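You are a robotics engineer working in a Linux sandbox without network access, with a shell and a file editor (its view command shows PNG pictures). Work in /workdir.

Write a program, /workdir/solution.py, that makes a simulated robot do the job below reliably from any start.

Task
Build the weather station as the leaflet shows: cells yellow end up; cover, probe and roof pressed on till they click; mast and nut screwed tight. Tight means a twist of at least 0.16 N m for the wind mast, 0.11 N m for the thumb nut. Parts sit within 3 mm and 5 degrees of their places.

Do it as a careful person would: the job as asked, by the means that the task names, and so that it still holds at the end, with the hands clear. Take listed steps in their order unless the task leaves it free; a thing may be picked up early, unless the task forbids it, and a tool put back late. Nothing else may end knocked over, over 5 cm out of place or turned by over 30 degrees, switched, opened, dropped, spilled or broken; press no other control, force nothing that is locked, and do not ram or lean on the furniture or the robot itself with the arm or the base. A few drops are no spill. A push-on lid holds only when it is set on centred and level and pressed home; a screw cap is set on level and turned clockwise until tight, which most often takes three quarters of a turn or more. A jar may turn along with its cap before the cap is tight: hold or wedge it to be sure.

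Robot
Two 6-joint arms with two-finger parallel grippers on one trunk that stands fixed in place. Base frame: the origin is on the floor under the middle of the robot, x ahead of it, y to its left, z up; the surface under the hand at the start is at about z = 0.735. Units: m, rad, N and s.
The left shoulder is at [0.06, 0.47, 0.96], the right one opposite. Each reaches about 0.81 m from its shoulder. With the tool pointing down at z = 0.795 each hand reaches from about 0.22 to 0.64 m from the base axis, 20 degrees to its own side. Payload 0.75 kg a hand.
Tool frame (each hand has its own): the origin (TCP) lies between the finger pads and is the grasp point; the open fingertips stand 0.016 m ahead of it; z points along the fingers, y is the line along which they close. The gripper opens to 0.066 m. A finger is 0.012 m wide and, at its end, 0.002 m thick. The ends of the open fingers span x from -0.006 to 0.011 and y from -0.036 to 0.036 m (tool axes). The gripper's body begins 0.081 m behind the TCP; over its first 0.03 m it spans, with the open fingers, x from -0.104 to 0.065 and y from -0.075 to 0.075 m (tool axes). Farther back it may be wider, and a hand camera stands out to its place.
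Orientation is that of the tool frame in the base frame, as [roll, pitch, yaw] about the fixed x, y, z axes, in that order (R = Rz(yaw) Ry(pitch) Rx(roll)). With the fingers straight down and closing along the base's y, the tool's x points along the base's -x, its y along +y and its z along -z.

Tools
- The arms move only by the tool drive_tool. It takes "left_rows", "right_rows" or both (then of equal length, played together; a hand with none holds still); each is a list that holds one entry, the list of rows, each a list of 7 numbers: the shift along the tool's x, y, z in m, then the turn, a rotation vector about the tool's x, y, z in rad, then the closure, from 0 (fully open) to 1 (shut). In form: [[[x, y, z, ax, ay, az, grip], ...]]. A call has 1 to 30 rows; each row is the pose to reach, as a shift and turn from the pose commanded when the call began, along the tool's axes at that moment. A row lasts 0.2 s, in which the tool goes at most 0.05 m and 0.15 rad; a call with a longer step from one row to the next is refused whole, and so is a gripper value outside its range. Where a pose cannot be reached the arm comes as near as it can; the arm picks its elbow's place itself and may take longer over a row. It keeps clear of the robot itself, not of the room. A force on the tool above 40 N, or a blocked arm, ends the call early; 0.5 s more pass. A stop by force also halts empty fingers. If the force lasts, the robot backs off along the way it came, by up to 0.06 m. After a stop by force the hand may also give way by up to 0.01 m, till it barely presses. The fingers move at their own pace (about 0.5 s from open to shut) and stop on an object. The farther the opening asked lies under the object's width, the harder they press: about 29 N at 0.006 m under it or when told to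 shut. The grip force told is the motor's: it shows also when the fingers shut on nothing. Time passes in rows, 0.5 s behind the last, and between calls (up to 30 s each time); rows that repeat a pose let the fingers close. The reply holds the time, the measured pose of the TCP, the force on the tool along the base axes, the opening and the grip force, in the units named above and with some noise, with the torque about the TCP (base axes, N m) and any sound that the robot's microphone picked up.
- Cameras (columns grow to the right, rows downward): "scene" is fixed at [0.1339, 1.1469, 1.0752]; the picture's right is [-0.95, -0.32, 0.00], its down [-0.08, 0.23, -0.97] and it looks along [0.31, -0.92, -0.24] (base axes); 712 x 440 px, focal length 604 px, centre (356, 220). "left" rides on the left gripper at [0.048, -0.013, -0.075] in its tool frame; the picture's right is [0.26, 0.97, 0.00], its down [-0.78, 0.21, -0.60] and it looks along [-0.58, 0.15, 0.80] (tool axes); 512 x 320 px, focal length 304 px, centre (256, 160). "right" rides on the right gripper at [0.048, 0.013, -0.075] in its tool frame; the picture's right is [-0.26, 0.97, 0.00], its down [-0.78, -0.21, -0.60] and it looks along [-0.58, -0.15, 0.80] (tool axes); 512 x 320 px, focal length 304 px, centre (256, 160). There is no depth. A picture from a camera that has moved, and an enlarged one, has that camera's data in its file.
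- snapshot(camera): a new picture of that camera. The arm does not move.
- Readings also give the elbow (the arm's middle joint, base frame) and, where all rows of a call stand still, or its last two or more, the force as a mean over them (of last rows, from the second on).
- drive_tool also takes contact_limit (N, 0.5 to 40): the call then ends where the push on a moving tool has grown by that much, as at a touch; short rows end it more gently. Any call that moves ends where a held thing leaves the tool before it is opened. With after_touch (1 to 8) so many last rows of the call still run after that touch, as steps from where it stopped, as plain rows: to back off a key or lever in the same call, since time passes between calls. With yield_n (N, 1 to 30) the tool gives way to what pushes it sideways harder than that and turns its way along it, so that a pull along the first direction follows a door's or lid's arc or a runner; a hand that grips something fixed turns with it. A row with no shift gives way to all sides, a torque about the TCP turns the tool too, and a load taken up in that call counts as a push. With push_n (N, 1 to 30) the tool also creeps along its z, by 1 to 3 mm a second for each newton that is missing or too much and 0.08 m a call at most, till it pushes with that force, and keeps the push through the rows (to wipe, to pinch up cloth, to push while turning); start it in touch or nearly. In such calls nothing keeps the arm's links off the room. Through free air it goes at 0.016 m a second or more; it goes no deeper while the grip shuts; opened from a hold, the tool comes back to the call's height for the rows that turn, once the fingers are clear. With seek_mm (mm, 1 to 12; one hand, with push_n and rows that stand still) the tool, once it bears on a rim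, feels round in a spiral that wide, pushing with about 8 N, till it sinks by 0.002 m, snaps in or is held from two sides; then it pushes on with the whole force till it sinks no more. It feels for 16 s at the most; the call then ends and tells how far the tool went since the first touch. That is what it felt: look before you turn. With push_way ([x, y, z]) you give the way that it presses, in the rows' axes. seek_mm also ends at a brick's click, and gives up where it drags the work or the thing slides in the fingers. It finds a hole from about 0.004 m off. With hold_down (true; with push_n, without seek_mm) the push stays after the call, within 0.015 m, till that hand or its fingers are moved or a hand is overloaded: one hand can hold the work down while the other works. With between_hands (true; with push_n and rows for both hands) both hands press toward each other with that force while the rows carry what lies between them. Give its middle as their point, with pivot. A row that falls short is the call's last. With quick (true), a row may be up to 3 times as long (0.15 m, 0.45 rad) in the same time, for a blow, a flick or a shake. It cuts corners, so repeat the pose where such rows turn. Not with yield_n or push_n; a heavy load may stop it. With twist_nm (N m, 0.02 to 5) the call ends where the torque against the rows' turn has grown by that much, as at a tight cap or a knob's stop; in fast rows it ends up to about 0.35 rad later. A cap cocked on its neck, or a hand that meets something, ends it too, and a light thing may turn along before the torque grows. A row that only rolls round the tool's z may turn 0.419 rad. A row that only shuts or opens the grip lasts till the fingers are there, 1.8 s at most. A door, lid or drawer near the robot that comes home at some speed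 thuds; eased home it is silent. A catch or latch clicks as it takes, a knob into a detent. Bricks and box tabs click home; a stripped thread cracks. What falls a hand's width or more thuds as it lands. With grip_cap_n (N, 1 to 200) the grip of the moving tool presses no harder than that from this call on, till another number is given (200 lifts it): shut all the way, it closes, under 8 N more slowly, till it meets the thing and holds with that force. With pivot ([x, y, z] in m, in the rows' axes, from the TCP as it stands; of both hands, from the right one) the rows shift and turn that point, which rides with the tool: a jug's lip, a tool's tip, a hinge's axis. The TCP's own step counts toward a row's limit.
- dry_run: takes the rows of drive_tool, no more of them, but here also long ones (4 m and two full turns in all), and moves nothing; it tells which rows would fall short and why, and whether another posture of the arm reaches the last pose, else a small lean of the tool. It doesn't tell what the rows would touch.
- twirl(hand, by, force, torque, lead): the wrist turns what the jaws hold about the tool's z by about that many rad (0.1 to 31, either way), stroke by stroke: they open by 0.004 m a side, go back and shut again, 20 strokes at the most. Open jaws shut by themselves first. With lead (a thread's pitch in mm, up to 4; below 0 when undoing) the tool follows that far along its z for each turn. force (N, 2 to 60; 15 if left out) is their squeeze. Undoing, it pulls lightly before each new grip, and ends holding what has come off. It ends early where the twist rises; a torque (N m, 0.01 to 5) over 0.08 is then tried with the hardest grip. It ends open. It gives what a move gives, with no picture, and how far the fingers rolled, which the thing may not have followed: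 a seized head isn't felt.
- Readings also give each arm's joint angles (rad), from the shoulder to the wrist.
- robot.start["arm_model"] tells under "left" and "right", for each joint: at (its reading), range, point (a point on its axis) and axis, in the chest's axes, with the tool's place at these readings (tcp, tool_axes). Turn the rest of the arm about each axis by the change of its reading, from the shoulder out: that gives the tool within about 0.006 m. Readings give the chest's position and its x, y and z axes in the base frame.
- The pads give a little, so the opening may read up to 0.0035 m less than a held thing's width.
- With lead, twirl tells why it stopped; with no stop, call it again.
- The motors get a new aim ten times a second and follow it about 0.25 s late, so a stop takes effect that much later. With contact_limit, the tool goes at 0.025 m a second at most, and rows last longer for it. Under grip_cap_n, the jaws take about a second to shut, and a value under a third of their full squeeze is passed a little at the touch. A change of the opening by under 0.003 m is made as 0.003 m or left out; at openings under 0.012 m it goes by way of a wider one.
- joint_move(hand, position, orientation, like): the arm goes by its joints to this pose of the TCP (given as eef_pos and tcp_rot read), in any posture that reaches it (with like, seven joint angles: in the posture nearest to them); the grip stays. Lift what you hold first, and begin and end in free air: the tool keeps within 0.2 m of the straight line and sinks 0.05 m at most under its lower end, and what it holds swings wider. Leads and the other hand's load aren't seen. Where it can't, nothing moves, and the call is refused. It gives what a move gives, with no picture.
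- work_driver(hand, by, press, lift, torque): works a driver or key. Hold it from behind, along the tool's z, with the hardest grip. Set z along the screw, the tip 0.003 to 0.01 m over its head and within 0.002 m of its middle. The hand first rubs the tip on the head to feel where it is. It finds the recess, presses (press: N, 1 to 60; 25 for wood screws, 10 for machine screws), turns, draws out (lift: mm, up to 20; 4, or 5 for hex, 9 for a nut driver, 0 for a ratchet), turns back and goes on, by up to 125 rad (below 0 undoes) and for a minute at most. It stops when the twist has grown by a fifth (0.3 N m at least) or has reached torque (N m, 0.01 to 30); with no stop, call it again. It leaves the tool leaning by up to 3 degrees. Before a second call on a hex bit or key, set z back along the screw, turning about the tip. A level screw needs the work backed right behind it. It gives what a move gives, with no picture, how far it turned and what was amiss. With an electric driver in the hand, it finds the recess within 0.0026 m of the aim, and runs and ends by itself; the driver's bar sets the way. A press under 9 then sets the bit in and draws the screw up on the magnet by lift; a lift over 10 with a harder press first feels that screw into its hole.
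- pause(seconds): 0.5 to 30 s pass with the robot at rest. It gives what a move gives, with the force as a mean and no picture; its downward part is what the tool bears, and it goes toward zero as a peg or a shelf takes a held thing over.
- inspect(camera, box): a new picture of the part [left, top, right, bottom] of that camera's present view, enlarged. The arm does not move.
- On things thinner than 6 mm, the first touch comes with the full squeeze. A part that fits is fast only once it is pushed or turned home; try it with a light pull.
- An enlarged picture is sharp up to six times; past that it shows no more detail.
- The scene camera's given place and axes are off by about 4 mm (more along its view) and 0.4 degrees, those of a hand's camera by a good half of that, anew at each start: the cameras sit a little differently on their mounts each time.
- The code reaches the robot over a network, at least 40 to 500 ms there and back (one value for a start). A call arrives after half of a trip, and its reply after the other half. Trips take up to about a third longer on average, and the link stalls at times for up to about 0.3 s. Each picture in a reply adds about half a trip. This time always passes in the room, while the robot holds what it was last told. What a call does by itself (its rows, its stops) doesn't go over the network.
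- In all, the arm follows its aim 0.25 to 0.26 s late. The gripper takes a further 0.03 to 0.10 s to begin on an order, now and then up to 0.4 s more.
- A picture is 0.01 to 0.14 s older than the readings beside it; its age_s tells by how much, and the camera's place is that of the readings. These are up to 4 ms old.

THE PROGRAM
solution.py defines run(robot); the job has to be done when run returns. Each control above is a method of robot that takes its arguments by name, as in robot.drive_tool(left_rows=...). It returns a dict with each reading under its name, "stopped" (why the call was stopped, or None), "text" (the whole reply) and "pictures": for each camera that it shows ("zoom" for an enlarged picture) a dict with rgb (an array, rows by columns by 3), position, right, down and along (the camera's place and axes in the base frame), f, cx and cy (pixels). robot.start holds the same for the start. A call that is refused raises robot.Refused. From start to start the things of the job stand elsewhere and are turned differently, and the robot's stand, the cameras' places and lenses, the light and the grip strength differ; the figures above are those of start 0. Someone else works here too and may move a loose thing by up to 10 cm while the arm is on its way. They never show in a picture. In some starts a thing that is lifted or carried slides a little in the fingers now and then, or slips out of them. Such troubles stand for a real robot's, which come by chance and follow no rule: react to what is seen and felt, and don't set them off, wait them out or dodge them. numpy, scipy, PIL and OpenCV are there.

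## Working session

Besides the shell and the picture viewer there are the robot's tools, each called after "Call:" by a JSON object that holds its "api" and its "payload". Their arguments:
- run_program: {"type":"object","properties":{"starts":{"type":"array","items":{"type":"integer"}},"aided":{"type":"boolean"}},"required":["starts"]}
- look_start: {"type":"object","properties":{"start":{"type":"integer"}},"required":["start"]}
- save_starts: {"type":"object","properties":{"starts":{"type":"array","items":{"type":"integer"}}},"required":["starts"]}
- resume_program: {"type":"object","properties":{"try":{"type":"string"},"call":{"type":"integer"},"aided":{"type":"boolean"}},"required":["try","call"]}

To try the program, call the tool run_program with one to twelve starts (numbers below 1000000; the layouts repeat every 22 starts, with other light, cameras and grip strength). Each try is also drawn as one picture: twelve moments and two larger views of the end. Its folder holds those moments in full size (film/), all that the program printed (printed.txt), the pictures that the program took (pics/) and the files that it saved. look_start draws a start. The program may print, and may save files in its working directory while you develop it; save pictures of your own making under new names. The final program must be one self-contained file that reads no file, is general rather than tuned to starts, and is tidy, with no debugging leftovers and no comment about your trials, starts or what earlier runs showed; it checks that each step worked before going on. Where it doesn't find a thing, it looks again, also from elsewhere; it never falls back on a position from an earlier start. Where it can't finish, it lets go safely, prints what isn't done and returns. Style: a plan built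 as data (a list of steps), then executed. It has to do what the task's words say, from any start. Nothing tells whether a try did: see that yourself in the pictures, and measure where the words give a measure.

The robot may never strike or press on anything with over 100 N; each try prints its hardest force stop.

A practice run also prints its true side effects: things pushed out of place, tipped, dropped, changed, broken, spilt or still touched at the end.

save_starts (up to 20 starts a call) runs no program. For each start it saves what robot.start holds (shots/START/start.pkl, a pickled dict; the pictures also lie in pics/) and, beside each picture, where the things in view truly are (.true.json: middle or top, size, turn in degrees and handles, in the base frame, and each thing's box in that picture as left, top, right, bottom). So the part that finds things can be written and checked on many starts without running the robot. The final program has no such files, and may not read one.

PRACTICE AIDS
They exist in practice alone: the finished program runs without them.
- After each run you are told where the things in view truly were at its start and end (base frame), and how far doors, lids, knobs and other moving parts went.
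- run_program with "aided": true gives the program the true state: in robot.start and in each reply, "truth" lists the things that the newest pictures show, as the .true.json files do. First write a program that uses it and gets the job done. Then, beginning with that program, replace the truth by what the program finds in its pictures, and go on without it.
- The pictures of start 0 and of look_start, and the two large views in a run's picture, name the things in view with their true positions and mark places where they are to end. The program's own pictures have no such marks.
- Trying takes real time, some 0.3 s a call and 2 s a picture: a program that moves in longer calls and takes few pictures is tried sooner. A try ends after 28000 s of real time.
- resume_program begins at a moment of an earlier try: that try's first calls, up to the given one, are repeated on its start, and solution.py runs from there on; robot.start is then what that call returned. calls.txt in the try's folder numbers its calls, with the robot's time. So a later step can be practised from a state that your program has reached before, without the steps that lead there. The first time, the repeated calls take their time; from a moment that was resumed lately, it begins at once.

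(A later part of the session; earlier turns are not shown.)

```bash
cd /workdir && cat src/h_grasp.py src/i_bench.py
```

```text
# ------------------------------------------------------------ choosing grasps

PAD = np.array([3.5, 0, 9]) * MM        # the point between the pads that is set on a part's axis
TIP_HEIGHT, BACK_OFF, LIFT, JAW_PLAY, REGRASP_COST = 2 * MM, 45 * MM, 30 * MM, 12 * MM, 3.0
WIDEST_SWEEP, LEAST_BEND, TOP_GAP = 125 * DEG, 0.66, 4
TILTS = (0, 10, 20, 28, 35, 40, 44, 48, 51, 54, 57, 61, 66, 73, 80, 90, 100)
# Where a part may be held: the jaws' span and the height of the fingers' lowest corner on it (mm),
# and, if it is not round there, the azimuth from which the hand comes.  With no span, shut fingers press on it.
GRIPS = {
    "cell": [(14, 36, None)], "cover": [(27.4, 36, 0), (46.6, 36, 90)], "probe": [(13.6, 34, None)],
    "louvre": [(52, 2, None)], "roof": [(52, 2, None)], "tube": [(34, 42, None)], "funnel": [(52, 21, None)],
    "mast": [(18, 70, None)], "rotor": [(21.6, 20, None)], "ring": [(22, 2, None)], "vane": [(22, 14, None)],
    "nut": [(26, 2.5, None)], "mast collar": [(27.6, 13, None)],
    "temp socket": [(29.6, 28.5, None)], "rain socket": [(42.8, 31, None)],
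} | {f"{kind} top": [(0, SHAPES[kind].height / MM + TOP_GAP, None)] for kind in ("cell", "cover", "probe", "roof")}
SOCKETS = {"temp socket": TEMP * MM, "rain socket": RAIN * MM}
# The same for lying parts, with heights from their axis; then the place along that axis,
# and whether the jaws close on the part's ends.
LYING_GRIPS = {
    "cell": [(14, -5, None, 24, False), (47.6, -5, None, 23.8, True)],
    "cover": [(46.6, 0, 90, 27.5, False), (27.4, 6, 0, 27.5, False), (55, 3, 90, 27.5, True), (55, 13, 0, 27.5, True)],
    "probe": [(13.6, -4.8, None, 36, False)], "tube": [(34, -7, None, 35, False)],
    "mast": [(18, -6, None, 60, False), (18, -6, None, 80, False)],
}


@dataclass(frozen=True)
class Style:
    """A way to hold a part, whatever its turn about its own axis; lengths in mm."""
    tilt: float
    roll: float
    span: float
    low: float
    azimuth: float
    along: float = None
    endwise: bool = False

    @property
    def opening(self):
        return min(self.span * MM + JAW_PLAY, FULL_OPENING) if self.span else 0.0

    def grip(self):
        """The hand's pose in the part's frame, at azimuth zero."""
        height = self.low + 5.3 * abs(math.sin(self.tilt)) + 6 * abs(math.cos(self.tilt))
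        grip = pose((0, 0, height * MM), pointing(0, self.tilt, self.roll)) @ pose(-PAD)
        if self.along is None:
            return grip
        return pose((0, 0, self.along * MM), rot_y(90 * DEG) @ rot_z(90 * DEG * self.endwise)) @ grip

    @property
    def azimuths(self):
        if self.azimuth is None:
            return np.arange(0, 1 if self.endwise else 360, 7.5) * DEG
        return self.azimuth * DEG + np.array([0, math.pi])


@functools.cache
def styles(spot):
    ways = list(itertools.product(TILTS, GRIPS[spot]))
    ways += itertools.product(range(-56, 57, 7), LYING_GRIPS.get(spot, ()))
    return [Style(tilt * DEG, roll, *grip) for tilt, grip in ways for roll in (0, math.pi)]


@functools.cache
def grips(spot):
    """All poses of the hand in a part's frame, and the number of each one's style."""
    found = [(pose((SOCKETS.get(spot, 0), 0, 0), rot_z(azimuth)) @ style.grip, number)
             for number, style in enumerate(styles(spot)) for azimuth in style.azimuths]
    return tuple(np.array(column) for column in zip(*found))


@dataclass
class Hold:
    """A hand's pose in a part's frame, and the shift along its own axes by which it gets clear of the part."""
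    cost: float
    arm: Arm = None
    style: Style = None
    grip: np.ndarray = None
    away: np.ndarray = None


def strain(q):
    """A cost that grows toward the joints' limits and the singular postures."""
    room = np.maximum(np.minimum(q - JOINT_LOW, JOINT_HIGH - q), 0)
    return np.exp(-room / [0.1, 0.1, 0.17, 0.1, 0.13, 0.1]) @ [1.5, 1.5, 4, 1.5, 3, 1.5]


def ground_lift(hands, openings, mat):
    """How far each of these poses has to be raised to keep the fingertips off the ground."""
    tips = np.vstack([piece.points for piece in hand_shape(0).solids[:2]])
    outward = np.repeat([[0, 0.5, 0], [0, -0.5, 0]], len(tips) // 2, 0)
    tips = np.concatenate([tips + outward * (openings - less)[:, None, None] for less in (0, JAW_PLAY)], 1)
    heights = heights_over_ground(tips @ hands[:, :3, :3].transpose(0, 2, 1) + hands[:, None, :3, 3], mat)
    return np.maximum(TIP_HEIGHT - heights.min(1), 0)


class Site:
    """A pose at which a part is taken or set down, with the best hold there for each arm and style.

    `rise` is the way straight up from there, and `end` a pose to which the part is turned before it is let go.
    With `spins`, the part may come to stand there turned any way about its axis.  `spot` names other GRIPS
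    than the part's usual ones.
    """

    def __init__(self, thing, rooms, rise=LIFT, end=None, spins=False, spot=None):
        self.thing, self.rooms, self.rise, self.spins = thing, rooms, rise, spins
        self.end = thing.T if end is None else end
        self.sweep = round(norm(difference(thing.T, self.end)[3:]), 3)
        self.styles, self.holds = styles(spot or thing.kind), {}
        T, (local, numbers) = thing.T, grips(spot or thing.kind)
        hands = (T if thing.kind in ("cover", "base") else T @ pose(rotation=rot_z(heading(T[2, :2])))) @ local
        level = (np.abs(hands[:, 2, 1]) < 0.3) & (hands[:, 2, 2] < -0.25)
        self.hands, self.numbers = hands[level], numbers[level]
        self.costs = np.full((len(rooms), len(self.styles)), math.inf)      # too low, until checked
        for row, arm in zip(self.costs, rooms):
            costs, numbers, *_ = self.options(arm, self.hands, self.numbers)
            np.minimum.at(row, numbers, costs)

    def swept(self, hands, share=1.0):
        return between(self.thing.T, self.end, share) @ inv(self.thing.T) @ hands

    def options(self, arm, hands, numbers):
        """The holds within the arm's range: costs, style numbers, poses, ways out and the joint angles passed."""
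        near = arm.in_range(arm.joints(hands))
        hands, numbers = hands[near], numbers[near]
        opening, fuss = np.array([(s.opening, 0.3 * bool(s.roll) + s.endwise) for s in self.styles])[numbers].T
        lift = ground_lift(hands, opening, self.rooms[arm].mat)
        hands = shifted(hands, lift[:, None] * UP)
        last, found = self.swept(hands), []
        poses = [hands, shifted(hands, UP * self.rise), shifted(hands, UP * self.rise / 2)]
        poses += [self.swept(hands, 0.5), last] if self.sweep else []
        slant = 2 * (hands[:, 2, 2] + 1) + (hands[:, 2, 1] / 0.2) ** 2 + fuss
        for back, up, extra in ((BACK_OFF, 0, 0), (0, LIFT, 0.3), (1.7 * BACK_OFF, 0, 0.4)):
            away = up * UP - back * last[:, :3, 2]
            paths = arm.joints(np.stack(poses + [shifted(last, away / 2), shifted(last, away)], 1))
            good = arm.in_range(paths).all(1) & (np.ptp(paths, axis=1).max(1) < 1 + 2 * self.sweep) & (lift < 5 * MM)
            idle = np.clip(1 - (paths[:, 2, 1] - paths[:, 1, 1]) / (0.25 * self.rise), 0, 3)    # a shoulder at rest sticks
            costs = slant + extra + idle + (strain(paths[:, 0]) + strain(paths).max(1)) / 2
            away = np.einsum("ni,nij->nj", away, last[:, :3, :3])
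            found.append([column[good] for column in (costs, numbers, hands, away, paths)])
        return [np.concatenate(column) for column in zip(*found)]

    def fits(self, hand, style, away):
        """Whether the fingers can get to the part and close on it without meeting the rest of it."""
        tests = [(1, 0.0, 4 * MM)]
        if not (self.spins and self.thing.kind in ("rotor", "vane")):
            tests += [(0, (style.span + 4) * MM, 0.2 * MM)] + [(share, style.opening, 2 * MM) for share in (0, 0.3, 0.6)]
        return all(hand_shape(round(width / MM)).distance(
            apply(inv(hand @ pose(share * away)) @ self.thing.T, self.thing.shape.skin)).min() > margin
            for share, width, margin in tests)

    def best(self, arm, style, hands):
        """The cheapest hold, among these poses of the hand, that is within reach and clear."""
        room, best = self.rooms[arm], Hold(math.inf)
        options = zip(*self.options(arm, hands, np.full(len(hands), self.styles.index(style))))
        for cost, _, hand, away, path in sorted(options, key=lambda option: option[0]):
            spare = 10 * MM if cost < best.cost else 0
            for q in path:
                spare = room.spare(q, style.opening, spare, low=True) if spare > 0 else 0
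            cost += 2.5 * (1 - spare / (10 * MM)) ** 2
            if spare > 0 and cost < best.cost and self.fits(hand, style, away) \
                    and room.spare(path[-1], 0, 3 * MM) >= 3 * MM:
                best = Hold(cost, arm, style, inv(self.thing.T) @ hand, away)
        return best

    def check(self, key):
        """Works out one entry of the costs in full; tells whether that was still to do."""
        if key in self.holds:
            return False
        side, number = divmod(key, len(self.styles))
        self.holds[key] = self.best(list(self.rooms)[side], self.styles[number], self.hands[self.numbers == number])
        self.costs.flat[key] = self.holds[key].cost
        return True


def cheapest_way(start, goal, stages):
    """The cheapest way to carry a part to its goal, if need be by way of stages: its cost and its legs.

    A leg is the hold that takes the part, and the site that it goes to.
    """
    sites = [start, goal] + stages
    while True:
        costs = np.array([site.costs.ravel() for site in sites])
        rests = [np.where(np.arange(len(sites)) == 1, 0, math.inf)]
        for _ in range(3):
            via = (costs + (costs + rests[-1][:, None]).min(0)).min(1) + REGRASP_COST
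            rests.append(np.r_[math.inf, 0, via[2:]])
        here, legs, total = 0, [], (costs[0] + costs + rests[-1][:, None]).min()
        while here != 1 and total < math.inf:
            following, key = divmod(int(np.argmin(costs[here] + costs + rests.pop()[:, None])), costs.shape[1])
            legs.append((sites[here], sites[following], key))
            here = following
        ends = [(site, key) for *pair, key in legs for site in pair]
        if not any(site.check(key) for site, key in ends[:1] + ends[::-1]):
            return total, [(a.holds[key], b) for a, b, key in legs]


def first_leg(start, goal, stages):
    cost, legs = cheapest_way(start, goal, [])
    if cost > REGRASP_COST + 2:
        cost, legs = cheapest_way(start, goal, stages())
    if not legs:
        raise Trouble(f"no hand can bring the {start.thing.kind} to its place")
    return legs[0]


def best_hold(site):
    _, legs = cheapest_way(site, site, [])
    if not legs:
        raise Trouble(f"no hand can get at the {site.thing.kind}")
    return legs[0][0]


def widest_sweep(site):
    """The hold from which a hand can go farthest round a standing part, and the two ends of that way."""
    step, axis, ways = 3 * DEG, site.thing.T[:3, 3], []

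    def longest(free):
        labels, count = ndimage.label(free)
        return max((np.flatnonzero(labels == k + 1) for k in range(count)), key=len, default=np.zeros(0, int))

    def worth(style, run):
        return min(len(run) * step, WIDEST_SWEEP) - 0.5 * style.tilt - 0.2 * bool(style.roll)

    for arm, style in itertools.product(site.rooms, site.styles):
        azimuths = heading(axis - arm.shoulder) + np.arange(-30, 31) * step
        hands = np.array([pose(axis, rot_z(azimuth)) for azimuth in azimuths]) @ style.grip
        qs = arm.joints(hands)
        free = arm.in_range(qs) & (strain(qs) < 1.6) & (qs[:, 2] > LEAST_BEND)
        free &= np.abs(np.gradient(qs, axis=0)).max(1) < 3 * step
        if style.along is None and style.tilt < 70 * DEG:
            ways.append((worth(style, longest(free)), arm, style, hands, qs, free))
    best = -math.inf, None
    for bound, arm, style, hands, qs, free in sorted(ways, key=lambda way: -way[0]):
        if bound > best[0]:
            run = longest([ok and site.rooms[arm].spare(q, style.opening, 2 * MM) >= 2 * MM for ok, q in zip(free, qs)])
            if len(run) > 3 and worth(style, run) > best[0]:
                for k in run[len(run) // 2], run[-2], run[1]:
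                    hold = site.best(arm, style, hands[k:k + 1])
                    if hold.arm:
                        best = worth(style, run), (hold, *np.clip((run[[-1, 0]] - k) * step, -WIDEST_SWEEP, WIDEST_SWEEP))
                        break
    if best[1] is None:
        raise Trouble(f"no hand can turn the {site.thing.kind}")
    return best[1]


# --------------------------------------------------------- knowing the bench

# Poses of a hand for the survey: x, y to its own side, z, azimuth, tilt, roll.
SURVEY = [(.25, .48, 1.05, 15, -18, 0), (.34, .42, 1.07, 60, -8, 0), (.37, .52, 1.07, 0, 0, 0),
          (.50, .44, 1.05, 65, 0, 0), (.50, .52, 1.05, 0, 5, 0), (.55, .58, 1.02, 0, 0, 85),
          (.55, .42, 1.03, 0, 15, 45), (.44, .36, 1.07, -30, 15, 0), (.38, .46, 1.03, -90, 0, 0),
          (.25, .30, 1.05, 10, -20, 0), (.25, .06, 1.04, 0, -16, 0), (.36, .20, 1.08, 0, 0, -45),
          (.48, .22, 1.05, -25, 10, 0), (.54, .24, 1.01, -60, 25, -30), (.50, .12, 1.03, -10, 28, 0),
          (.44, .10, 1.08, 20, 20, 30), (.36, .06, 1.05, 0, 0, 0), (.42, .00, 1.02, -45, 25, -45),
          (.40, .22, 1.00, -80, 20, -50), (.50, .34, 1.00, 0, 0, 100)]
PARKED, JITTER = (.25, .45, 1.08, 0, 0, 0), np.array([0.03, 0.03, 0.005, 15, 4, 15])
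SPINS = {"rotor": range(12, 120, 12), "vane": range(12, 360, 12)}      # turns that these may take on the mast
# Neighbourhoods in which a part may be set down to be taken anew, and how: tip about x and y, number of yaws.
STAGING = [(0.36, 0.0), (0.40, 0.20), (0.40, -0.20), (0.42, 0.42), (0.42, -0.42)]
STAGE_RESTS = {kind: [(0, 0, 1)] for kind in RESTS} | {
    "cell": [(0, 0, 1), (0, 90, 12)], "cover": [(0, 0, 9), (90, 0, 12), (0, 90, 12)], "probe": [(0, 90, 12)],
    "tube": [(0, 0, 1), (0, 90, 12)], "funnel": [(0, 0, 1), (0, 59, 12)], "mast": [(0, 94, 12)],
    "nut": [(0, 0, 1), (0, 90, 12)]}


def posture(arm, x, y, z, azimuth, tilt, roll):
    R = pointing(arm.side * azimuth * DEG, tilt * DEG, arm.side * roll * DEG)
    return arm.joints(pose((x, arm.side * y, z), R))


class Bench:
    """The two arms, and what is known of the things before them."""

    def __init__(self, robot):
        self.arms = [Arm(robot, name) for name in HANDS]
        self.arms[0].other, self.arms[1].other = self.arms[::-1]
        self.chance, self.surveyed = np.random.default_rng(0), False
        self.mat = self.base = None
        self.fixtures, self.loose, self.built = [], [], []

    def things(self, *without):
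        return [thing for thing in [self.base] + self.fixtures + self.built + self.loose if thing not in without]

    def scene(self, viewer):
        """All that may show in a picture of this arm's camera, but for its own fingers."""
        return self.things() + viewer.other.body()

    def room(self, arm, *without, alone=False):
        things = self.things(arm.load, *without)
        things += [thing.at(thing.T @ pose(rotation=rot_z(turn * DEG))) for thing in things
                   if thing in self.built for turn in SPINS.get(thing.kind, ())[1::2]]
        return Room(arm, self.mat, things, None if alone else arm.other)

    def rooms(self, thing):
        """For each arm, what it has to keep clear of when it handles this part."""
        return {arm: self.room(arm, thing, alone=True) for arm in self.arms}

    def pick_cost(self, thing):
        site = Site(thing, self.rooms(thing))
        return cheapest_way(site, site, [])[0] / 2

    def imagined(self, **changes):
        """A copy of the bench with some of its things changed."""
        bench = copy.copy(self)
        vars(bench).update(changes)
        return bench

    # Moving about

    def try_going(self, arm, q):
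        """Takes an arm round all that is known to these joint angles; tells whether there was a way."""
        path = self.room(arm).route(q, self.chance) if self.base else [q]
        if path:
            arm.follow([via for via in path for _ in range(2)], 0.7 if arm.load else 1.0)
        return bool(path)

    def go(self, arm, q):
        if not (self.try_going(arm, q) or self.park(arm.other) and self.try_going(arm, q)):
            raise Trouble(f"the {arm.name} arm finds no free way")

    def park(self, arm):
        """Takes an empty hand out of the way; tells whether it is there."""
        q = posture(arm, *PARKED)
        parked = not arm.load and (np.abs(arm.q - q).max() < 0.1 or self.try_going(arm, q))
        if parked and arm.drift > MOST_DRIFT:
            arm.rebase()
        return parked

    # Looking

    def survey(self):
        """Each hand in turn takes pictures of its half of the table, from other places each time."""
        views = []
        for arm in self.arms:
            self.park(arm.other)
            self.park(arm)
            arm.open_to(FULL_OPENING)
            for place in np.array(SURVEY):
                q = posture(arm, *place + self.chance.uniform(-1, 1, 6) * JITTER * self.surveyed)
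                if self.try_going(arm, q if arm.in_range(q) else posture(arm, *place)):
                    views.append(arm.look())
        self.surveyed = True
        return views

    def get_bearings(self, views):
        """Calibrates the arms, so that the mat comes out level and at its known height."""
        for arm in self.arms:
            own = [view for view in views if view.arm is arm]
            seat_camera(arm, own)
            arm.gain[:] = balance(own)
            for view in own:
                arm.finish(view)
        tracks = find_tracks(views)
        calibrate(self.arms, views, tracks)
        mat = find_mat(views)
        levelling = turned(np.eye(4), swing(mat.T[:3, 2], UP), mat.T[:3, 3])
        calibrate(self.arms, views, tracks, shifted(levelling, UP * (TABLE_HEIGHT + MAT_THICKNESS - mat.T[2, 3])))

    def find_station(self, views):
        """Finds the mat and the base."""
        mat = find_mat(views)
        base = find_base(views, mat, [thing.at(inv(self.base.T) @ thing.T) for thing in self.built])
        self.mat, self.base = mat, self.base or base
        self.fixtures = [Thing(kind, mat.T) for kind in HOLDERS + ["leaflet"]]
        self.move_station(base.T)

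    def move_station(self, T):
        """Notes the base's new pose; what has been built goes with it."""
        motion = T @ inv(self.base.T)
        for thing in [self.base] + self.built:
            thing.T = motion @ thing.T

    def take_stock(self, wanted):
        """Finds the loose parts, given as a count by kind; if any is missing, it looks a second time."""
        views = self.survey()
        if self.base is None:
            self.get_bearings(views)
        self.find_station(views)
        self.loose = search(wanted, views, self.mat, self.things(*self.loose))
        missing = wanted - collections.Counter(thing.kind for thing in self.loose)
        if missing:
            self.loose += search(missing, views + self.survey(), self.mat, self.things())
        note("stock", len(self.loose), dict(missing), [(t.kind, round(t.rating, 2)) for t in self.loose if t.rating < 0.5])

    def viewpoints(self, arm, ball, points, elevation, side):
        """Joint angles from which the camera sees these points in a ball (middle, radius), the best first.

        The best are near and at about this elevation; if a level direction is given, they look along or against it.
        """
        middle, radius = ball
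        target, scene = Thing("ball", pose(middle), Shape(block("black", *[(-radius / MM, radius / MM)] * 3))), self.scene(arm)
        distances = 0.165 + radius + np.array([0, 0.05, 0.11, 0.18, 0.26])
        mounts = np.array([pose((0, 0, -d), rot_z(roll)) for d in distances for roll in (0, -0.6, 0.6)]) @ inv(arm.true_mount)
        rated, here = [], arm.q
        for azimuth, rise in itertools.product(np.arange(0, 360, 12) * DEG, np.array([14, 22, 31, 41, 52, 64, 80]) * DEG):
            axes = rot_z(azimuth) @ rot_y(math.pi / 2 + rise) @ rot_z(-math.pi / 2)
            qs = arm.joints(pose(middle, axes) @ mounts)
            if arm.in_range(qs).any():
                eye, unhidden = middle - distances[1] * axes[:, 2], np.ones(len(points), bool)
                for piece, T in in_line(eye, target, scene):
                    origin, local = apply(inv(T), eye), apply(inv(T), points)
                    unhidden &= (piece.entry(origin, local - origin) > 0.98) | (piece.distance(local) < MM)
                worth = 5 * unhidden.mean() - ((rise - elevation) / 0.5) ** 2 - 4 * np.repeat(distances, 3) \
                    - 0.4 * strain(qs) - 0.12 * np.abs(qs - here).max(1) + self.chance.normal(0, 0.08)
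                worth += 0 if side is None else 4 * min(abs(side @ axes[:, 2]), 0.8)
                rated += [item for item in zip(worth, qs) if arm.in_range(item[1])]
        return [q for _, q in sorted(rated, key=lambda item: -item[0])]

    def go_to_see(self, arm, ball, points, elevation, side=None):
        """Takes the camera to the best free viewpoint; returns the level direction across its line of sight."""
        if arm.width < FULL_OPENING - 4 * MM:
            arm.open_to(FULL_OPENING)
        room = self.room(arm)
        free = (q for q in self.viewpoints(arm, ball, points, elevation, side)
                if room.spare(q, FULL_OPENING, 20 * MM) >= 20 * MM)
        for q in itertools.islice(free, 4):
            if self.try_going(arm, q):
                return unit(np.cross(ball[0] - (arm.hand @ arm.true_mount)[:3, 3], UP))
        raise Trouble(f"the {arm.name} camera finds no place to look from")

    def views_of(self, arm, ball, points, elevation, side=None):
        """Two enlarged pictures of a ball, from different sides."""
        views = []
        for _ in range(2):
            side = self.go_to_see(arm, ball, points, elevation, side)
            views.append(arm.look(*ball))
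        return views

    # Places to set things down

    def stages(self, thing, rooms, *planned):
        """Sites on free ground at which this part would rest, clear of the planned things too."""
        others = [t for t in self.things(thing) + list(planned) if t.kind != "leaflet"]
        tree = cKDTree(np.vstack([apply(t.T, t.shape.skin)[:, :2] for t in others]))
        grid = np.array(list(itertools.product(np.arange(0.30, 0.56, 0.01), np.arange(-0.55, 0.56, 0.01))))
        local = apply(inv(self.mat.T), np.c_[grid, np.zeros(len(grid))])
        inside = (self.mat.shape.points[:, :2].max(0) - np.abs(local[:, :2])).min(1)
        free = tree.query(grid)[0] - thing.shape.radius
        usable = (free > 12 * MM) & (np.abs(inside) > min(thing.shape.radius, 45 * MM) + 10 * MM)
        sites = []
        for zone in STAGING:
            worth = np.where(usable, np.minimum(free, 0.07) - 0.25 * np.linalg.norm(grid - zone, axis=1), -1)
            k = np.argmax(worth)
            place = np.r_[grid[k], self.mat.T[2, 3] - (MAT_THICKNESS if inside[k] < 0 else 0)]
            for about_x, about_y, steps in STAGE_RESTS[thing.kind] if usable[k] else ():
                for yaw in np.arange(steps) * 2 * math.pi / steps:
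                    R = rot_z(yaw) @ rot_y(about_y * DEG) @ rot_x(about_x * DEG)
                    sites.append(Site(thing.at(resting(thing.kind, R, place)), rooms, spins=True))
        return sites
```

```bash
cd /workdir && cat src/j_plan.py && sed -n 1,260p src/k_build.py
```

```text
# ------------------------------------------------------------------ the plan

@dataclass(frozen=True)
class Step:
    """A part goes on or into its host, down a guide of `travel` mm to `place` (mm, in the host's frame).

    The fingers that hold it push with up to `force`.  A part that `clicks` is pressed until it does.
    A screw gets a `first_turn` from the hand that brings it.  Its `twists` tell where it is held after that,
    the twist in N m up to which it is turned there, and the most turns.
    """
    part: str
    host: str
    place: tuple
    travel: float
    force: float = 9.0
    clicks: bool = False
    first_turn: float = 0.0
    twists: tuple = ()


PLAN = [
    Step("cell", "base", (HOLDER - CELL_STEP, 0, 26.5), 33.5, force=14),
    Step("cell", "base", (HOLDER + CELL_STEP, 0, 26.5), 33.5, force=14),
    Step("cover", "base", (HOLDER, 0, 26), 50, force=20, clicks=True),
    Step("probe", "base", (TEMP, 0, 27.5), 10, force=20, clicks=True),
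    Step("louvre", "probe", (0, 0, 10), 62),
    Step("louvre", "probe", (0, 0, 23), 49),
    Step("louvre", "probe", (0, 0, 36), 36),
    Step("louvre", "probe", (0, 0, 49), 23),
    Step("roof", "probe", (0, 0, 63.5), 8.5, force=20, clicks=True),
    Step("tube", "base", (RAIN, 0, 26), 17.5),
    Step("funnel", "tube", (0, 0, 60.5), 9.5),
    Step("mast", "base", (WIND, 0, 27.5), 10, first_turn=20 * DEG,
         twists=(("mast", 0.12, 5.5), ("mast collar", 0.2, 1.5))),
    Step("rotor", "mast", (0, 0, 98.5), 71.5),
    Step("ring", "mast", (0, 0, 129), 41),
    Step("vane", "mast", (0, 0, 137.3), 32.7),
    Step("nut", "mast", (0, 0, 162), 12, first_turn=45 * DEG, twists=(("nut", 0.14, 9),)),
]
HOSTS = {step.part: step.host for step in PLAN}


# ------------------------------------------------------------------ building

HOVER, STRAY = 12 * MM, 3.5 * MM
TOP_PUSH, SEATED, CENTRED, SQUARE, ROUNDS = 32.0, 2.3 * MM, 3 * MM, 4.5 * DEG, 9
AWKWARD, SWING_COST, SWINGS = 4.0, 1.5, (-16, -12, -8, 8, 12, 16)


def note(*_):
    pass


def keep(*_):
    pass


def sample(thing, count=40):
    return apply(thing.T, thing.shape.skin[::max(1, len(thing.shape.skin) // count)])


def credit(thing, support, views, scene):
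    """How well the pictures bear out a fitted part, from 0 to 1."""
    share, count = support
    return share * min(count / 12, 1) * colouring(thing, views, scene, unseen=1.0)


class Builder(Bench):
    """Takes the parts, puts them in their places and checks them there."""

    def __init__(self, robot):
        super().__init__(robot)
        self.mishaps = Trouble, robot.Refused
        self.placed, self.fast = None, False    # this step's part once it is on, and whether it has clicked or is tight
        self.windings = 0                       # how many of its twists it has been through
        self.upset, self.stale = False, True    # whether the hands have to be freed, and the parts to be found anew
        self.swings, self.swings_left = [], 3   # the sockets by which the base is swung aside, and its poses before

    def host(self, step):
        return next(thing for thing in [self.base] + self.built if thing.kind == step.host)

    def seat(self, step, height=0.0, turn=0.0):
        return self.host(step).T @ pose(np.array(step.place) * MM + height * UP, rot_z(turn))

    def offset(self, step, thing):
        """Where a part's foot is, seen from its seat."""
        return apply(inv(self.seat(step)), thing.T[:3, 3])

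    def squared(self, step, thing, height):
        """The pose nearest to a part's own in which it stands straight, so far over its seat."""
        axes = self.seat(step)[:3, :3]
        turn = heading(axes.T @ rot(swing(thing.T[:3, 2], axes[:, 2])) @ thing.T[:3, 0])
        return self.seat(step, height, math.pi * round(turn / math.pi) if thing.kind == "cover" else turn)

    # Measuring

    def close_views(self, ball, points, elevation, side=None):
        """Two pictures by the nearer hand's camera, and all that may show in them."""
        arm = min(self.arms, key=lambda arm: norm(ball[0] - arm.shoulder))
        self.park(arm.other)
        if arm.drift > MOST_DRIFT:
            self.park(arm)
        return self.views_of(arm, ball, points, elevation, side), self.scene(arm)

    def examine(self, thing):
        """Fits a loose part to new close pictures."""
        side = thing.T[:3, 2] if thing.kind in ("cover", "tube") and lean(thing.T) > 0.5 else None
        views, scene = self.close_views((thing.middle, thing.shape.radius + 12 * MM), sample(thing), 38 * DEG, side)
        before = thing.T.copy()
        fit({thing: resting_belief(thing, self.mat, 4 * MM)}, views, scene, (6, 4, 2.5, 1.5), MM)
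        support = fit({thing: grounded_belief(thing, self.mat)}, views, scene, (2.5, 1.5, 0.8, 0.5), 0.7 * MM)[thing]
        note("examine", thing.kind, support, credit(thing, support, views, scene), d6(before, thing.T), mm(thing.middle), lean(thing.T) / DEG)
        keep("look_" + thing.kind, views, [thing], scene)
        if credit(thing, support, views, scene) < 0.25:
            raise Trouble(f"the {thing.kind} is not where it was")
        if thing.kind == "cover":
            note("openness", openness(thing, views))
            if (openness(thing, views) or 0) < 0:
                turn_over(thing)

    def track(self, step, views, scene):
        """Follows the base, which may slide, and lays the pictures true on the step's host."""
        host, prior = self.host(step), belief(self.base, (1.5 * MM, 1.5 * MM, FIXED), (FIXED, FIXED, 0.006))
        before, v0 = self.base.T.copy(), [v.T for v in views]
        share, _ = fit({self.base: prior}, views, scene, (3, 2, 1.2), 2.5 * MM, self.riders(self.base), 10 * MM)[self.base]
        hs = fit({host: belief(host)}, views, scene, (3, 2, 1.2), 2 * MM, self.riders(host), 7 * MM)
        note("  track", share, hs[host], "base", d6(before, self.base.T), "slips", *[mm((inv(a) @ v.T)[:2, 3]) for a, v in zip(v0, views)])
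        if share < 0.35:
            keep("lost", views, [self.base, host], scene)
            raise Trouble("the station is not where it was")

    def riders(self, host):
        return [thing for thing in self.built if thing is not self.placed and host.kind in ("base", HOSTS[thing.kind])]

    def measure_load(self, step, arm):
        """Looks at the held part over its seat with both cameras, and notes how it sits in the hand."""
        thing, host, watcher = arm.load, self.host(step), arm.other
        entry, top = self.seat(step, step.travel * MM)[:3, 3], apply(thing.T, [0, 0, min(thing.shape.height, 0.08)])
        radius = max(norm(top - entry) / 2 + 16 * MM, min(thing.shape.radius, 0.05) + 8 * MM)
        points = np.vstack([sample(thing, 30), entry + circle(12 * MM, 0, 12)])
        views = self.views_of(watcher, ((entry + top) / 2 - UP * 8 * MM, radius), points, 20 * DEG) + [arm.look()]
        scene, before, trials = self.scene(watcher), thing.T, []
        self.track(step, views, scene)
        for slip in np.array([0, -7, 7]) * MM:
            thing.T = shifted(before, slip * UP)
            prior = belief(thing, 3 * MM, (0.05, 0.15, 0.05), arm.hand[:3, :3])
            _, count = fit({thing: prior}, views, scene, (7, 5, 3, 2, 1.2), MM)[thing]
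            trials.append((count * (0.93 if slip else 1), slip, thing.T))
        thing.T = max(trials)[2]
        beliefs = {host: belief(host), thing: belief(thing, MM, 0.02)}
        support = fit(beliefs, views, scene, (2, 1.2, 0.8, 0.5), MM, self.riders(host))
        note("measure", support[thing], credit(thing, support[thing], views, scene), support[host], [t[0] for t in trials], "in hand", d6(inv(arm.hand) @ before, inv(arm.hand) @ thing.T), "open", thing.kind == "cover" and openness(thing, views))
        keep("hover_" + thing.kind, views, [thing, host], scene)
        if credit(thing, support[thing], views, scene) < 0.2:
            thing.T = before
            raise Trouble(f"the {thing.kind} does not show in the fingers as it should")
        arm.hold(thing)

    def check(self, step):
        """Looks at the part that has been put on; returns how high it stands over its seat, or None if it is askew."""
        thing, host, span = self.placed, self.host(step), step.travel * MM + self.placed.shape.height
        ball = self.seat(step, span / 2)[:3, 3], max(span / 2, thing.shape.radius) + 14 * MM
        expected = np.clip(self.offset(step, thing)[2], 0, step.travel * MM)
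        thing.T = self.squared(step, thing, expected)
        views, scene = self.close_views(ball, sample(thing), 24 * DEG)
        self.track(step, views, scene)
        starts = [pose((0, 0, height)) for height in np.r_[expected, np.arange(0, step.travel + 6, 6) * MM]]
        starts += [pose(rotation=rot_z(turn * DEG)) for turn in SPINS.get(thing.kind, ())]
        home, trials = self.squared(step, thing, 0.0), []
        for number, start in enumerate(starts):
            thing.T = home @ start
            prior = belief(thing, (1.5 * MM, 1.5 * MM, 3 * MM), (0.03, 0.03, 0.2))
            support = fit({thing: prior}, views, scene, (6, 4, 2.5, 1.5, 1, 0.7), 0.5 * MM)[thing]
            trials.append((credit(thing, support, views, scene) * (0.93 if number else 1), number, thing.T))
        worth, _, thing.T = max(trials)
        beliefs = {host: belief(host), thing: belief(thing, (1.5 * MM, 1.5 * MM, 3 * MM), (0.03, 0.03, 0.2))}
        fit(beliefs, views, scene, (2.5, 1.5, 0.8, 0.5), 1.5 * MM, self.riders(host))
        offset, tilt = self.offset(step, thing), lean(inv(home) @ thing.T)
        note("check", thing.kind, worth, np.array([t[0] for t in trials[:8]]), mm(offset), tilt / DEG)
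        keep("done_" + thing.kind, views, [thing, host], scene)
        if worth < 0.22:
            self.built.remove(thing)
            self.placed = None
            raise Trouble(f"the {thing.kind} is not in its place")
        if max(tilt / SQUARE, norm(offset[:2]) / CENTRED) > (2 if self.fast or step.twists else 1):
            return None
        thing.T = self.squared(step, thing, offset[2] if offset[2] > SEATED else 0.0)
        return offset[2]

    # Carrying

    def reach(self, thing, hold):
        """Brings the open fingers round a part, or the shut ones over it; returns the hand's pose there."""
        arm = hold.arm
        self.park(arm.other)
        arm.open_to(hold.style.opening)
        self.go(arm, arm.joints(thing.T @ hold.grip @ pose(hold.away)))
        if hold.style.span:
            views, scene, before = [arm.look()], self.scene(arm), thing.T.copy()
            support = fit({thing: belief(thing, 0.8 * MM, 0.005)}, views, scene, (3.5, 2, 1.2, 0.8), 0.3 * MM)[thing]
            note("pre", support, credit(thing, support, views, scene), d6(before, thing.T))
            keep("pre_" + thing.kind, views, [thing], scene)
            if thing is not self.placed and credit(thing, support, views, scene) < 0.2:
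                raise Trouble(f"the {thing.kind} is not where it was")
        arm.engaged = hold
        if not arm.settle(thing.T @ hold.grip, PAD, np.array([1.3, 1.3, 1.2]) * MM):
            raise Trouble(f"the fingers cannot get at the {thing.kind}")
        return thing.T @ hold.grip

    def shut_on(self, thing, arm):
        arm.open_to(0)
        if not arm.grips:
            note("width", mm(arm.width))
            raise Trouble(f"the fingers did not get the {thing.kind}")

    def pick(self, thing, hold, rise):
        arm = hold.arm
        hand = self.reach(thing, hold)
        self.shut_on(thing, arm)
        note("shut", mm(arm.width), hold.style.span, d6(arm.hand, hand))
        if thing is self.placed:
            self.loose.append(self.built.pop())
            self.placed = None
        across, middle = arm.hand[:3, 1], apply(thing.T, [0, 0, apply(hold.grip, PAD)[2]])
        thing.T = shifted(thing.T, across * (across @ (arm.hand[:3, 3] - middle)))
        arm.hold(thing)
        arm.slide(shifted(arm.hand, UP * rise))

    def carry(self, arm, sites):
        """Takes the held part over the site that suits its hand best; returns the hand's pose at that site."""
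        turns = [pose(rotation=rot_z(turn * DEG)) for turn in range(0, 360, 180 if arm.load.kind == "cover" else 5)]
        holds = [(site.best(arm, arm.engaged.style, site.thing.T @ turns @ inv(arm.grip)), site) for site in sites]
        hold, site = min(holds, key=lambda pair: pair[0].cost, default=(Hold(math.inf), None))
        if hold.arm is None:
            raise Trouble(f"the {arm.load.kind} cannot be set down as it is held")
        hand, arm.engaged = site.thing.T @ hold.grip, hold
        self.go(arm, arm.joints(shifted(hand, UP * site.rise)))
        return hand

    def set_down(self, arm, sites):
        hand = self.carry(arm, sites)
        hand = shifted(hand, -UP * heights_over_ground(apply(hand @ arm.grip, arm.load.shape.points), self.mat).min())
        if arm.settle(shifted(hand, 5 * MM * UP), PAD, 3 * MM):
            for _, push in itertools.islice(arm.descent(PAD, apply(hand, PAD)[2]), 12):
                if push > 2 or arm.hand[2, 3] < hand[2, 3] - 2 * MM:
                    break
        note("down", d6(arm.hand, hand))
        arm.let_go()

    def fetch(self, step):
        """Brings the step's part over its seat, taking it anew on the way if it has to; returns the arm that holds it."""
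        candidates = [self.placed] if self.placed else [thing for thing in self.loose if thing.kind == step.part]
        if not candidates:
            raise Trouble(f"the {step.part} is nowhere to be seen")
        thing = min(candidates, key=lambda thing: max(self.pick_cost(thing), AWKWARD) + norm(self.offset(step, thing)))
        top = step.travel * MM + HOVER
        for _ in range(4):
            if not self.placed:
                self.examine(thing)
            rooms, rise = self.rooms(thing), max(top - self.offset(step, thing)[2], HOVER) if self.placed else LIFT
            goal = Site(thing.at(self.seat(step)), rooms, top, self.seat(step, 0, -step.first_turn), spins=True)
            hold, site = first_leg(Site(thing, rooms, rise), goal, lambda: self.stages(thing, rooms))
            note("hold", hold.arm.name, hold.style.tilt / DEG, hold.style, hold.cost, "direct" if site is goal else site.thing.T[:3, 3])
            self.pick(thing, hold, rise)
            if site is goal:
                self.carry(hold.arm, [goal])
                return hold.arm
            self.set_down(hold.arm, [site])
        raise Trouble(f"no hand gets a useful hold on the {step.part}")

    # Making room

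    def foreseen(self, kind):
        """The bench as it will be when the last part of a kind has its turn."""
        steps = PLAN[:max(number for number, step in enumerate(PLAN) if step.part == kind)]
        bench = self.imagined(base=self.base.at(self.swings[0][1] if self.swings else self.base.T), built=[],
                              loose=[t for t in self.loose if all(t.kind != step.part for step in steps)])
        for step in steps:
            bench.built.append(Thing(step.part, bench.seat(step)))
        return bench

    def in_the_way(self, base):
        return [t for t in self.loose if base.shape.distance(apply(inv(base.T) @ t.T, t.shape.skin)).min() < 10 * MM]

    def best_swing(self, thing):
        """The base's pose in which a part is easiest to take: the cost, the socket that swings it there, and the base."""
        ways = [(self.pick_cost(thing), None, self.base)]
        for socket, angle in itertools.product(SOCKETS, SWINGS if self.swings_left else ()):
            far_end = apply(self.base.T, [-1.35 * SOCKETS[socket], 0, 0])
            base = self.base.at(turned(self.base.T, angle * DEG * UP, far_end))
            if base.T[0, 3] < self.base.T[0, 3]:
                fuss = SWING_COST + abs(angle) * DEG + len(self.in_the_way(base))
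                ways.append((self.imagined(base=base).pick_cost(thing) + fuss, socket, base))
        return min(ways, key=lambda way: way[0])

    def swing_base(self, socket, T):
        """Takes the base by a socket and draws it round to a pose."""
        base = self.base
        hold = best_hold(Site(base, self.rooms(base), end=T, spot=socket))
        note("swing", socket, hold.arm.name, hold.style.tilt / DEG, hold.cost, d6(base.T, T))
```

```bash
cd /workdir && sed -n 261,500p src/k_build.py
```

```text
        arm, lead = hold.arm, np.zeros(3)
        self.reach(base, hold)
        self.shut_on(base, arm)
        grip = inv(base.T) @ arm.hand
        for _ in range(8):
            arm.slide(shifted(T @ grip, lead), free=False)
            miss = difference(arm.hand, T @ grip)[:3] * [1, 1, 0]
            note("  drag", d6(arm.hand, T @ grip), mm(lead), arm.force, mm(arm.width))
            if norm(miss) < MM:
                break
            lead = np.clip(lead + 0.7 * miss, -0.03, 0.03)
        arm.ease()
        self.move_station(T)
        arm.let_go()

    def put_aside(self, thing, *planned):
        """Carries a loose part to free ground in front."""
        rooms = self.rooms(thing)
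        start = Site(thing, rooms)
        ways = [cheapest_way(start, stage, []) for stage in self.stages(thing, rooms, *planned)]
        for hold, stage in min(ways, key=lambda way: way[0], default=(math.inf, []))[1]:
            note("aside", thing.kind, hold.arm.name, hold.style, hold.cost, stage.thing.T[:3, 3])
            self.pick(thing, hold, LIFT)
            self.set_down(hold.arm, [stage])

    def make_room(self):
        """Brings to the front what the growing station would shut in; tells whether that has moved the base.

        If the base itself is in the hand's way, it is swung aside, and back again once the parts are out.
        """
        for thing in self.loose:
            later = self.foreseen(thing.kind).pick_cost(thing)
            if later > AWKWARD and self.best_swing(thing)[0] < later - 1:
                self.examine(thing)
                cost, socket, base = self.best_swing(thing)
                note("shut in", thing.kind, later, cost, socket)
                if socket:
                    for other in self.in_the_way(base):
                        self.examine(other)
                        self.put_aside(other, base)
                    before, self.swings_left = self.base.T, self.swings_left - 1
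                    self.swing_base(socket, base.T)
                    self.swings.append((socket, before))
                    return True
                self.put_aside(thing)
        swung = bool(self.swings)
        if swung:
            self.swing_base(*self.swings.pop())
        return swung

    # Fitting together

    def lower(self, step, arm, patience):
        """Lowers the held part toward its seat; tells whether it got into its guide.

        Until it is inside, it is pushed with no more than `patience`.
        """
        arm.clicked, inside = False, False
        for reply, push in itertools.islice(arm.descent(arm.grip[:3, 3], self.seat(step)[2, 3]), 60):
            height = self.offset(step, arm.load)[2]
            inside = height < (step.travel - 2.5) * MM or arm.clicked
            home = arm.clicked if step.clicks else inside and push > 2 if step.twists else push and height < 1.8 * MM
            if home or reply["stopped"] or push > (step.force if inside else patience) or height < -3 * MM:
                break
        note("lowered", inside, arm.clicked, mm(self.offset(step, arm.load)))
        if not inside:
            keep("blocked_" + step.part, [arm.other.look(arm.load.T[:3, 3], 0.03)], [arm.load, self.host(step)], self.scene(arm.other))
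        arm.ease()
        if not arm.grips:
            raise Trouble(f"the {step.part} has left the fingers")
        return inside

    def put_on(self, step):
        """Lines the part up over its seat and lowers it, anew if it meets a rim; a screw gets its first turn."""
        arm = self.fetch(step)
        for patience in step.force * np.array([0.5, 0.5, 0.75, 1]):
            self.measure_load(step, arm)
            hand = self.squared(step, arm.load, (step.travel + 3) * MM) @ inv(arm.grip)
            aligned = arm.settle(hand, arm.grip[:3, 3], np.array([0.7, 0.7, 2]) * MM)
            note("aligned", aligned, mm(self.offset(step, arm.load)))
            if aligned and self.lower(step, arm, patience):
                break
            arm.slide(shifted(arm.hand, HOVER * UP))
        else:
            raise Trouble(f"the {step.part} does not go in")
        if step.first_turn:
            arm.orbit(shifted(arm.hand, -2 * MM * UP), self.seat(step)[:3, 3], -step.first_turn)
            arm.ease()
        self.leave_on(arm)
        self.fast = step.clicks and arm.clicked

    def leave_on(self, arm):
        self.placed, self.fast, self.windings = arm.load, False, 0
        self.loose.remove(arm.load)
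        self.built.append(arm.load)
        arm.let_go()

    def press(self, step):
        """Presses the part home with shut fingers on its top; tells whether it clicked."""
        thing = self.placed
        hold = best_hold(Site(thing, self.rooms(thing), spot=f"{thing.kind} top"))
        note("press", hold.arm.name, hold.style.tilt / DEG, hold.cost)
        arm, touch = hold.arm, apply(self.reach(thing, hold), PAD)[2] - TOP_GAP * MM
        floor, arm.clicked = touch - self.offset(step, thing)[2] - 6 * MM, False
        for reply, push in itertools.islice(arm.descent(PAD, touch), 60):
            if arm.clicked or reply["stopped"] or push > TOP_PUSH or apply(arm.hand, PAD)[2] < floor:
                break
        arm.ease()
        arm.let_go()
        return arm.clicked

    def sight(self, arm):
        """Finds the screw between the open fingers anew, as the arm's readings have it in this posture."""
        thing, views, scene = self.placed, [arm.look()], self.scene(arm)
        before = thing.T
        prior = belief(thing, (2.5 * MM, 2.5 * MM, 0.6 * MM), 0.001)
        support = fit({thing: prior}, views, scene, (6, 4, 2.5, 1.5, 0.8), 0.3 * MM)[thing]
        note("  sight", support, credit(thing, support, views, scene), mm(thing.T[:3, 3] - before[:3, 3]))
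        thing.T = shifted(before, thing.T[:3, 3] - before[:3, 3])
        if credit(thing, support, views, scene) < 0.2:
            keep("sight_" + thing.kind, views, [thing], scene)
            raise Trouble(f"the {thing.kind} does not show between the fingers")

    def wind(self, step, spot, twist, turns):
        """Turns the screw clockwise in strokes; tells whether it came to resist with this twist within so many turns.

        Strokes with open fingers teach the arm its slack at both ends, and the twist of its own friction.
        """
        thing = self.placed
        hold, back, forth = widest_sweep(Site(thing.at(self.squared(step, thing, 0.0)), self.rooms(thing), spot=spot))
        note("wind", spot, hold.arm.name, hold.style.tilt / DEG, back / DEG, forth / DEG, mm(self.offset(step, thing)))
        thing.T, arm = self.squared(step, thing, np.clip(self.offset(step, thing)[2], 0, step.travel * MM)), hold.arm
        self.park(arm)
        self.reach(thing, hold)
        slack, idle, firm, tight = {back: arm.bias, forth: arm.bias}, [], [], False

        def swing_open(end):
            arm.bias = slack[end]
            arm.orbit(thing.T @ hold.grip, thing.T[:3, 3], end, free=True)
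            slack[end] = arm.bias

        while not tight and len(firm) * (back - forth) < turns * 2 * math.pi:
            swing_open(back)
            self.sight(arm)
            pads = apply(thing.T @ hold.grip, PAD)
            miss = apply(arm.hand, PAD) - pads
            if len(idle) < 3 or norm(apply(arm.hand, PAD) - pads) > STRAY:
                swing_open(forth)
                idle.append(arm.torque[2])
                note("  idle", mm(miss), arm.torque[2], mm(apply(arm.hand, PAD) - pads))
                if len(idle) > len(firm) + 9:
                    raise Trouble(f"the fingers cannot follow the {thing.kind}")
                continue
            self.shut_on(thing, arm)
            axis, arm.bias = pads + arm.hand[:3, 1] * (arm.hand[:3, 1] @ (arm.hand[:3, 3] - pads)), slack[forth]
            h0 = arm.hand
            arm.orbit(shifted(arm.hand, -MM * UP), axis, forth - back)
            firm.append(arm.torque[2] - np.median(idle) > twist)
            tight = firm[-1] and any(firm[-3:-1])
            note("  STROKE", len(firm), "FIRM" if firm[-1] else "", f"a={rotvec(arm.hand[:3, :3] @ h0[:3, :3].T)[2] / DEG:.0f}", arm.torque[2] - np.median(idle), "miss", mm(miss), "end", mm(apply(arm.hand @ inv(h0), axis) - axis), mm(arm.width), "at", mm(self.offset(step, thing)))
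            arm.open_to(hold.style.opening)
        swing_open(back)
        arm.orbit(thing.T @ hold.grip, thing.T[:3, 3], 0.0)
        arm.let_go()
        return tight

    # Seeing a step through

    def free_hands(self, step):
        """Sets down what is still held, and takes both hands out of the way."""
        for arm in self.arms:
            if arm.engaged:
                arm.ease()
            over_seat = arm.load and norm(self.offset(step, arm.load)[:2]) < 20 * MM
            if arm.load and arm.grips:
                if over_seat:
                    arm.slide(shifted(arm.hand, UP * max(step.travel * MM + HOVER - self.offset(step, arm.load)[2], 3 * MM)))
                self.park(arm.other)
                self.set_down(arm, self.stages(arm.load, {arm: self.room(arm, alone=True)}))
            elif over_seat:
                self.leave_on(arm)
            elif arm.engaged:
                arm.let_go()
        if not all([self.park(arm) for arm in self.arms * 2][2:]):
            raise Trouble("the hands find no way out")
        self.upset = False

    def advance(self, step):
        """Does what the step needs next; tells whether it is seen to be done."""
        if self.upset:
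            self.free_hands(step)
        if not self.placed:
            while self.stale:
                self.take_stock(collections.Counter(s.part for s in PLAN) - collections.Counter(t.kind for t in self.built))
                self.stale = self.make_room()
            self.put_on(step)
        height = self.check(step)
        if height is None:
            self.put_on(step)
        elif step.twists and (height > SEATED or not self.fast):
            stage = step.twists[self.windings % len(step.twists)]
            self.fast = self.wind(step, *stage) and stage is step.twists[-1]
            self.windings += 1
        elif height < SEATED and (self.fast or not step.clicks):
            return True
        elif f"{step.part} top" in GRIPS:
            self.fast |= self.press(step)
        else:
            self.put_on(step)
        return False

    def carry_out(self, step):
        """Works at a step until it is done, starting afresh after a mishap; tells whether that worked."""
        self.placed, self.fast = None, False
        for _ in range(ROUNDS):
            try:
                if self.advance(step):
                    return True
            except self.mishaps as mishap:
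                print(f"{step.part}: {mishap}")
                note("TROUBLE", step.part, mishap)
                self.upset = self.stale = True
        return False

    def withdraw(self, step):
        for _ in range(3):
            try:
                return self.free_hands(step)
            except self.mishaps as mishap:
                print(f"withdrawing: {mishap}")


def run(robot):
    builder = Builder(robot)
    left = list(itertools.dropwhile(builder.carry_out, PLAN))
    builder.withdraw((left or PLAN)[0])
    print("Not done: " + ", ".join(step.part for step in left) if left else "The weather station is built.")
```

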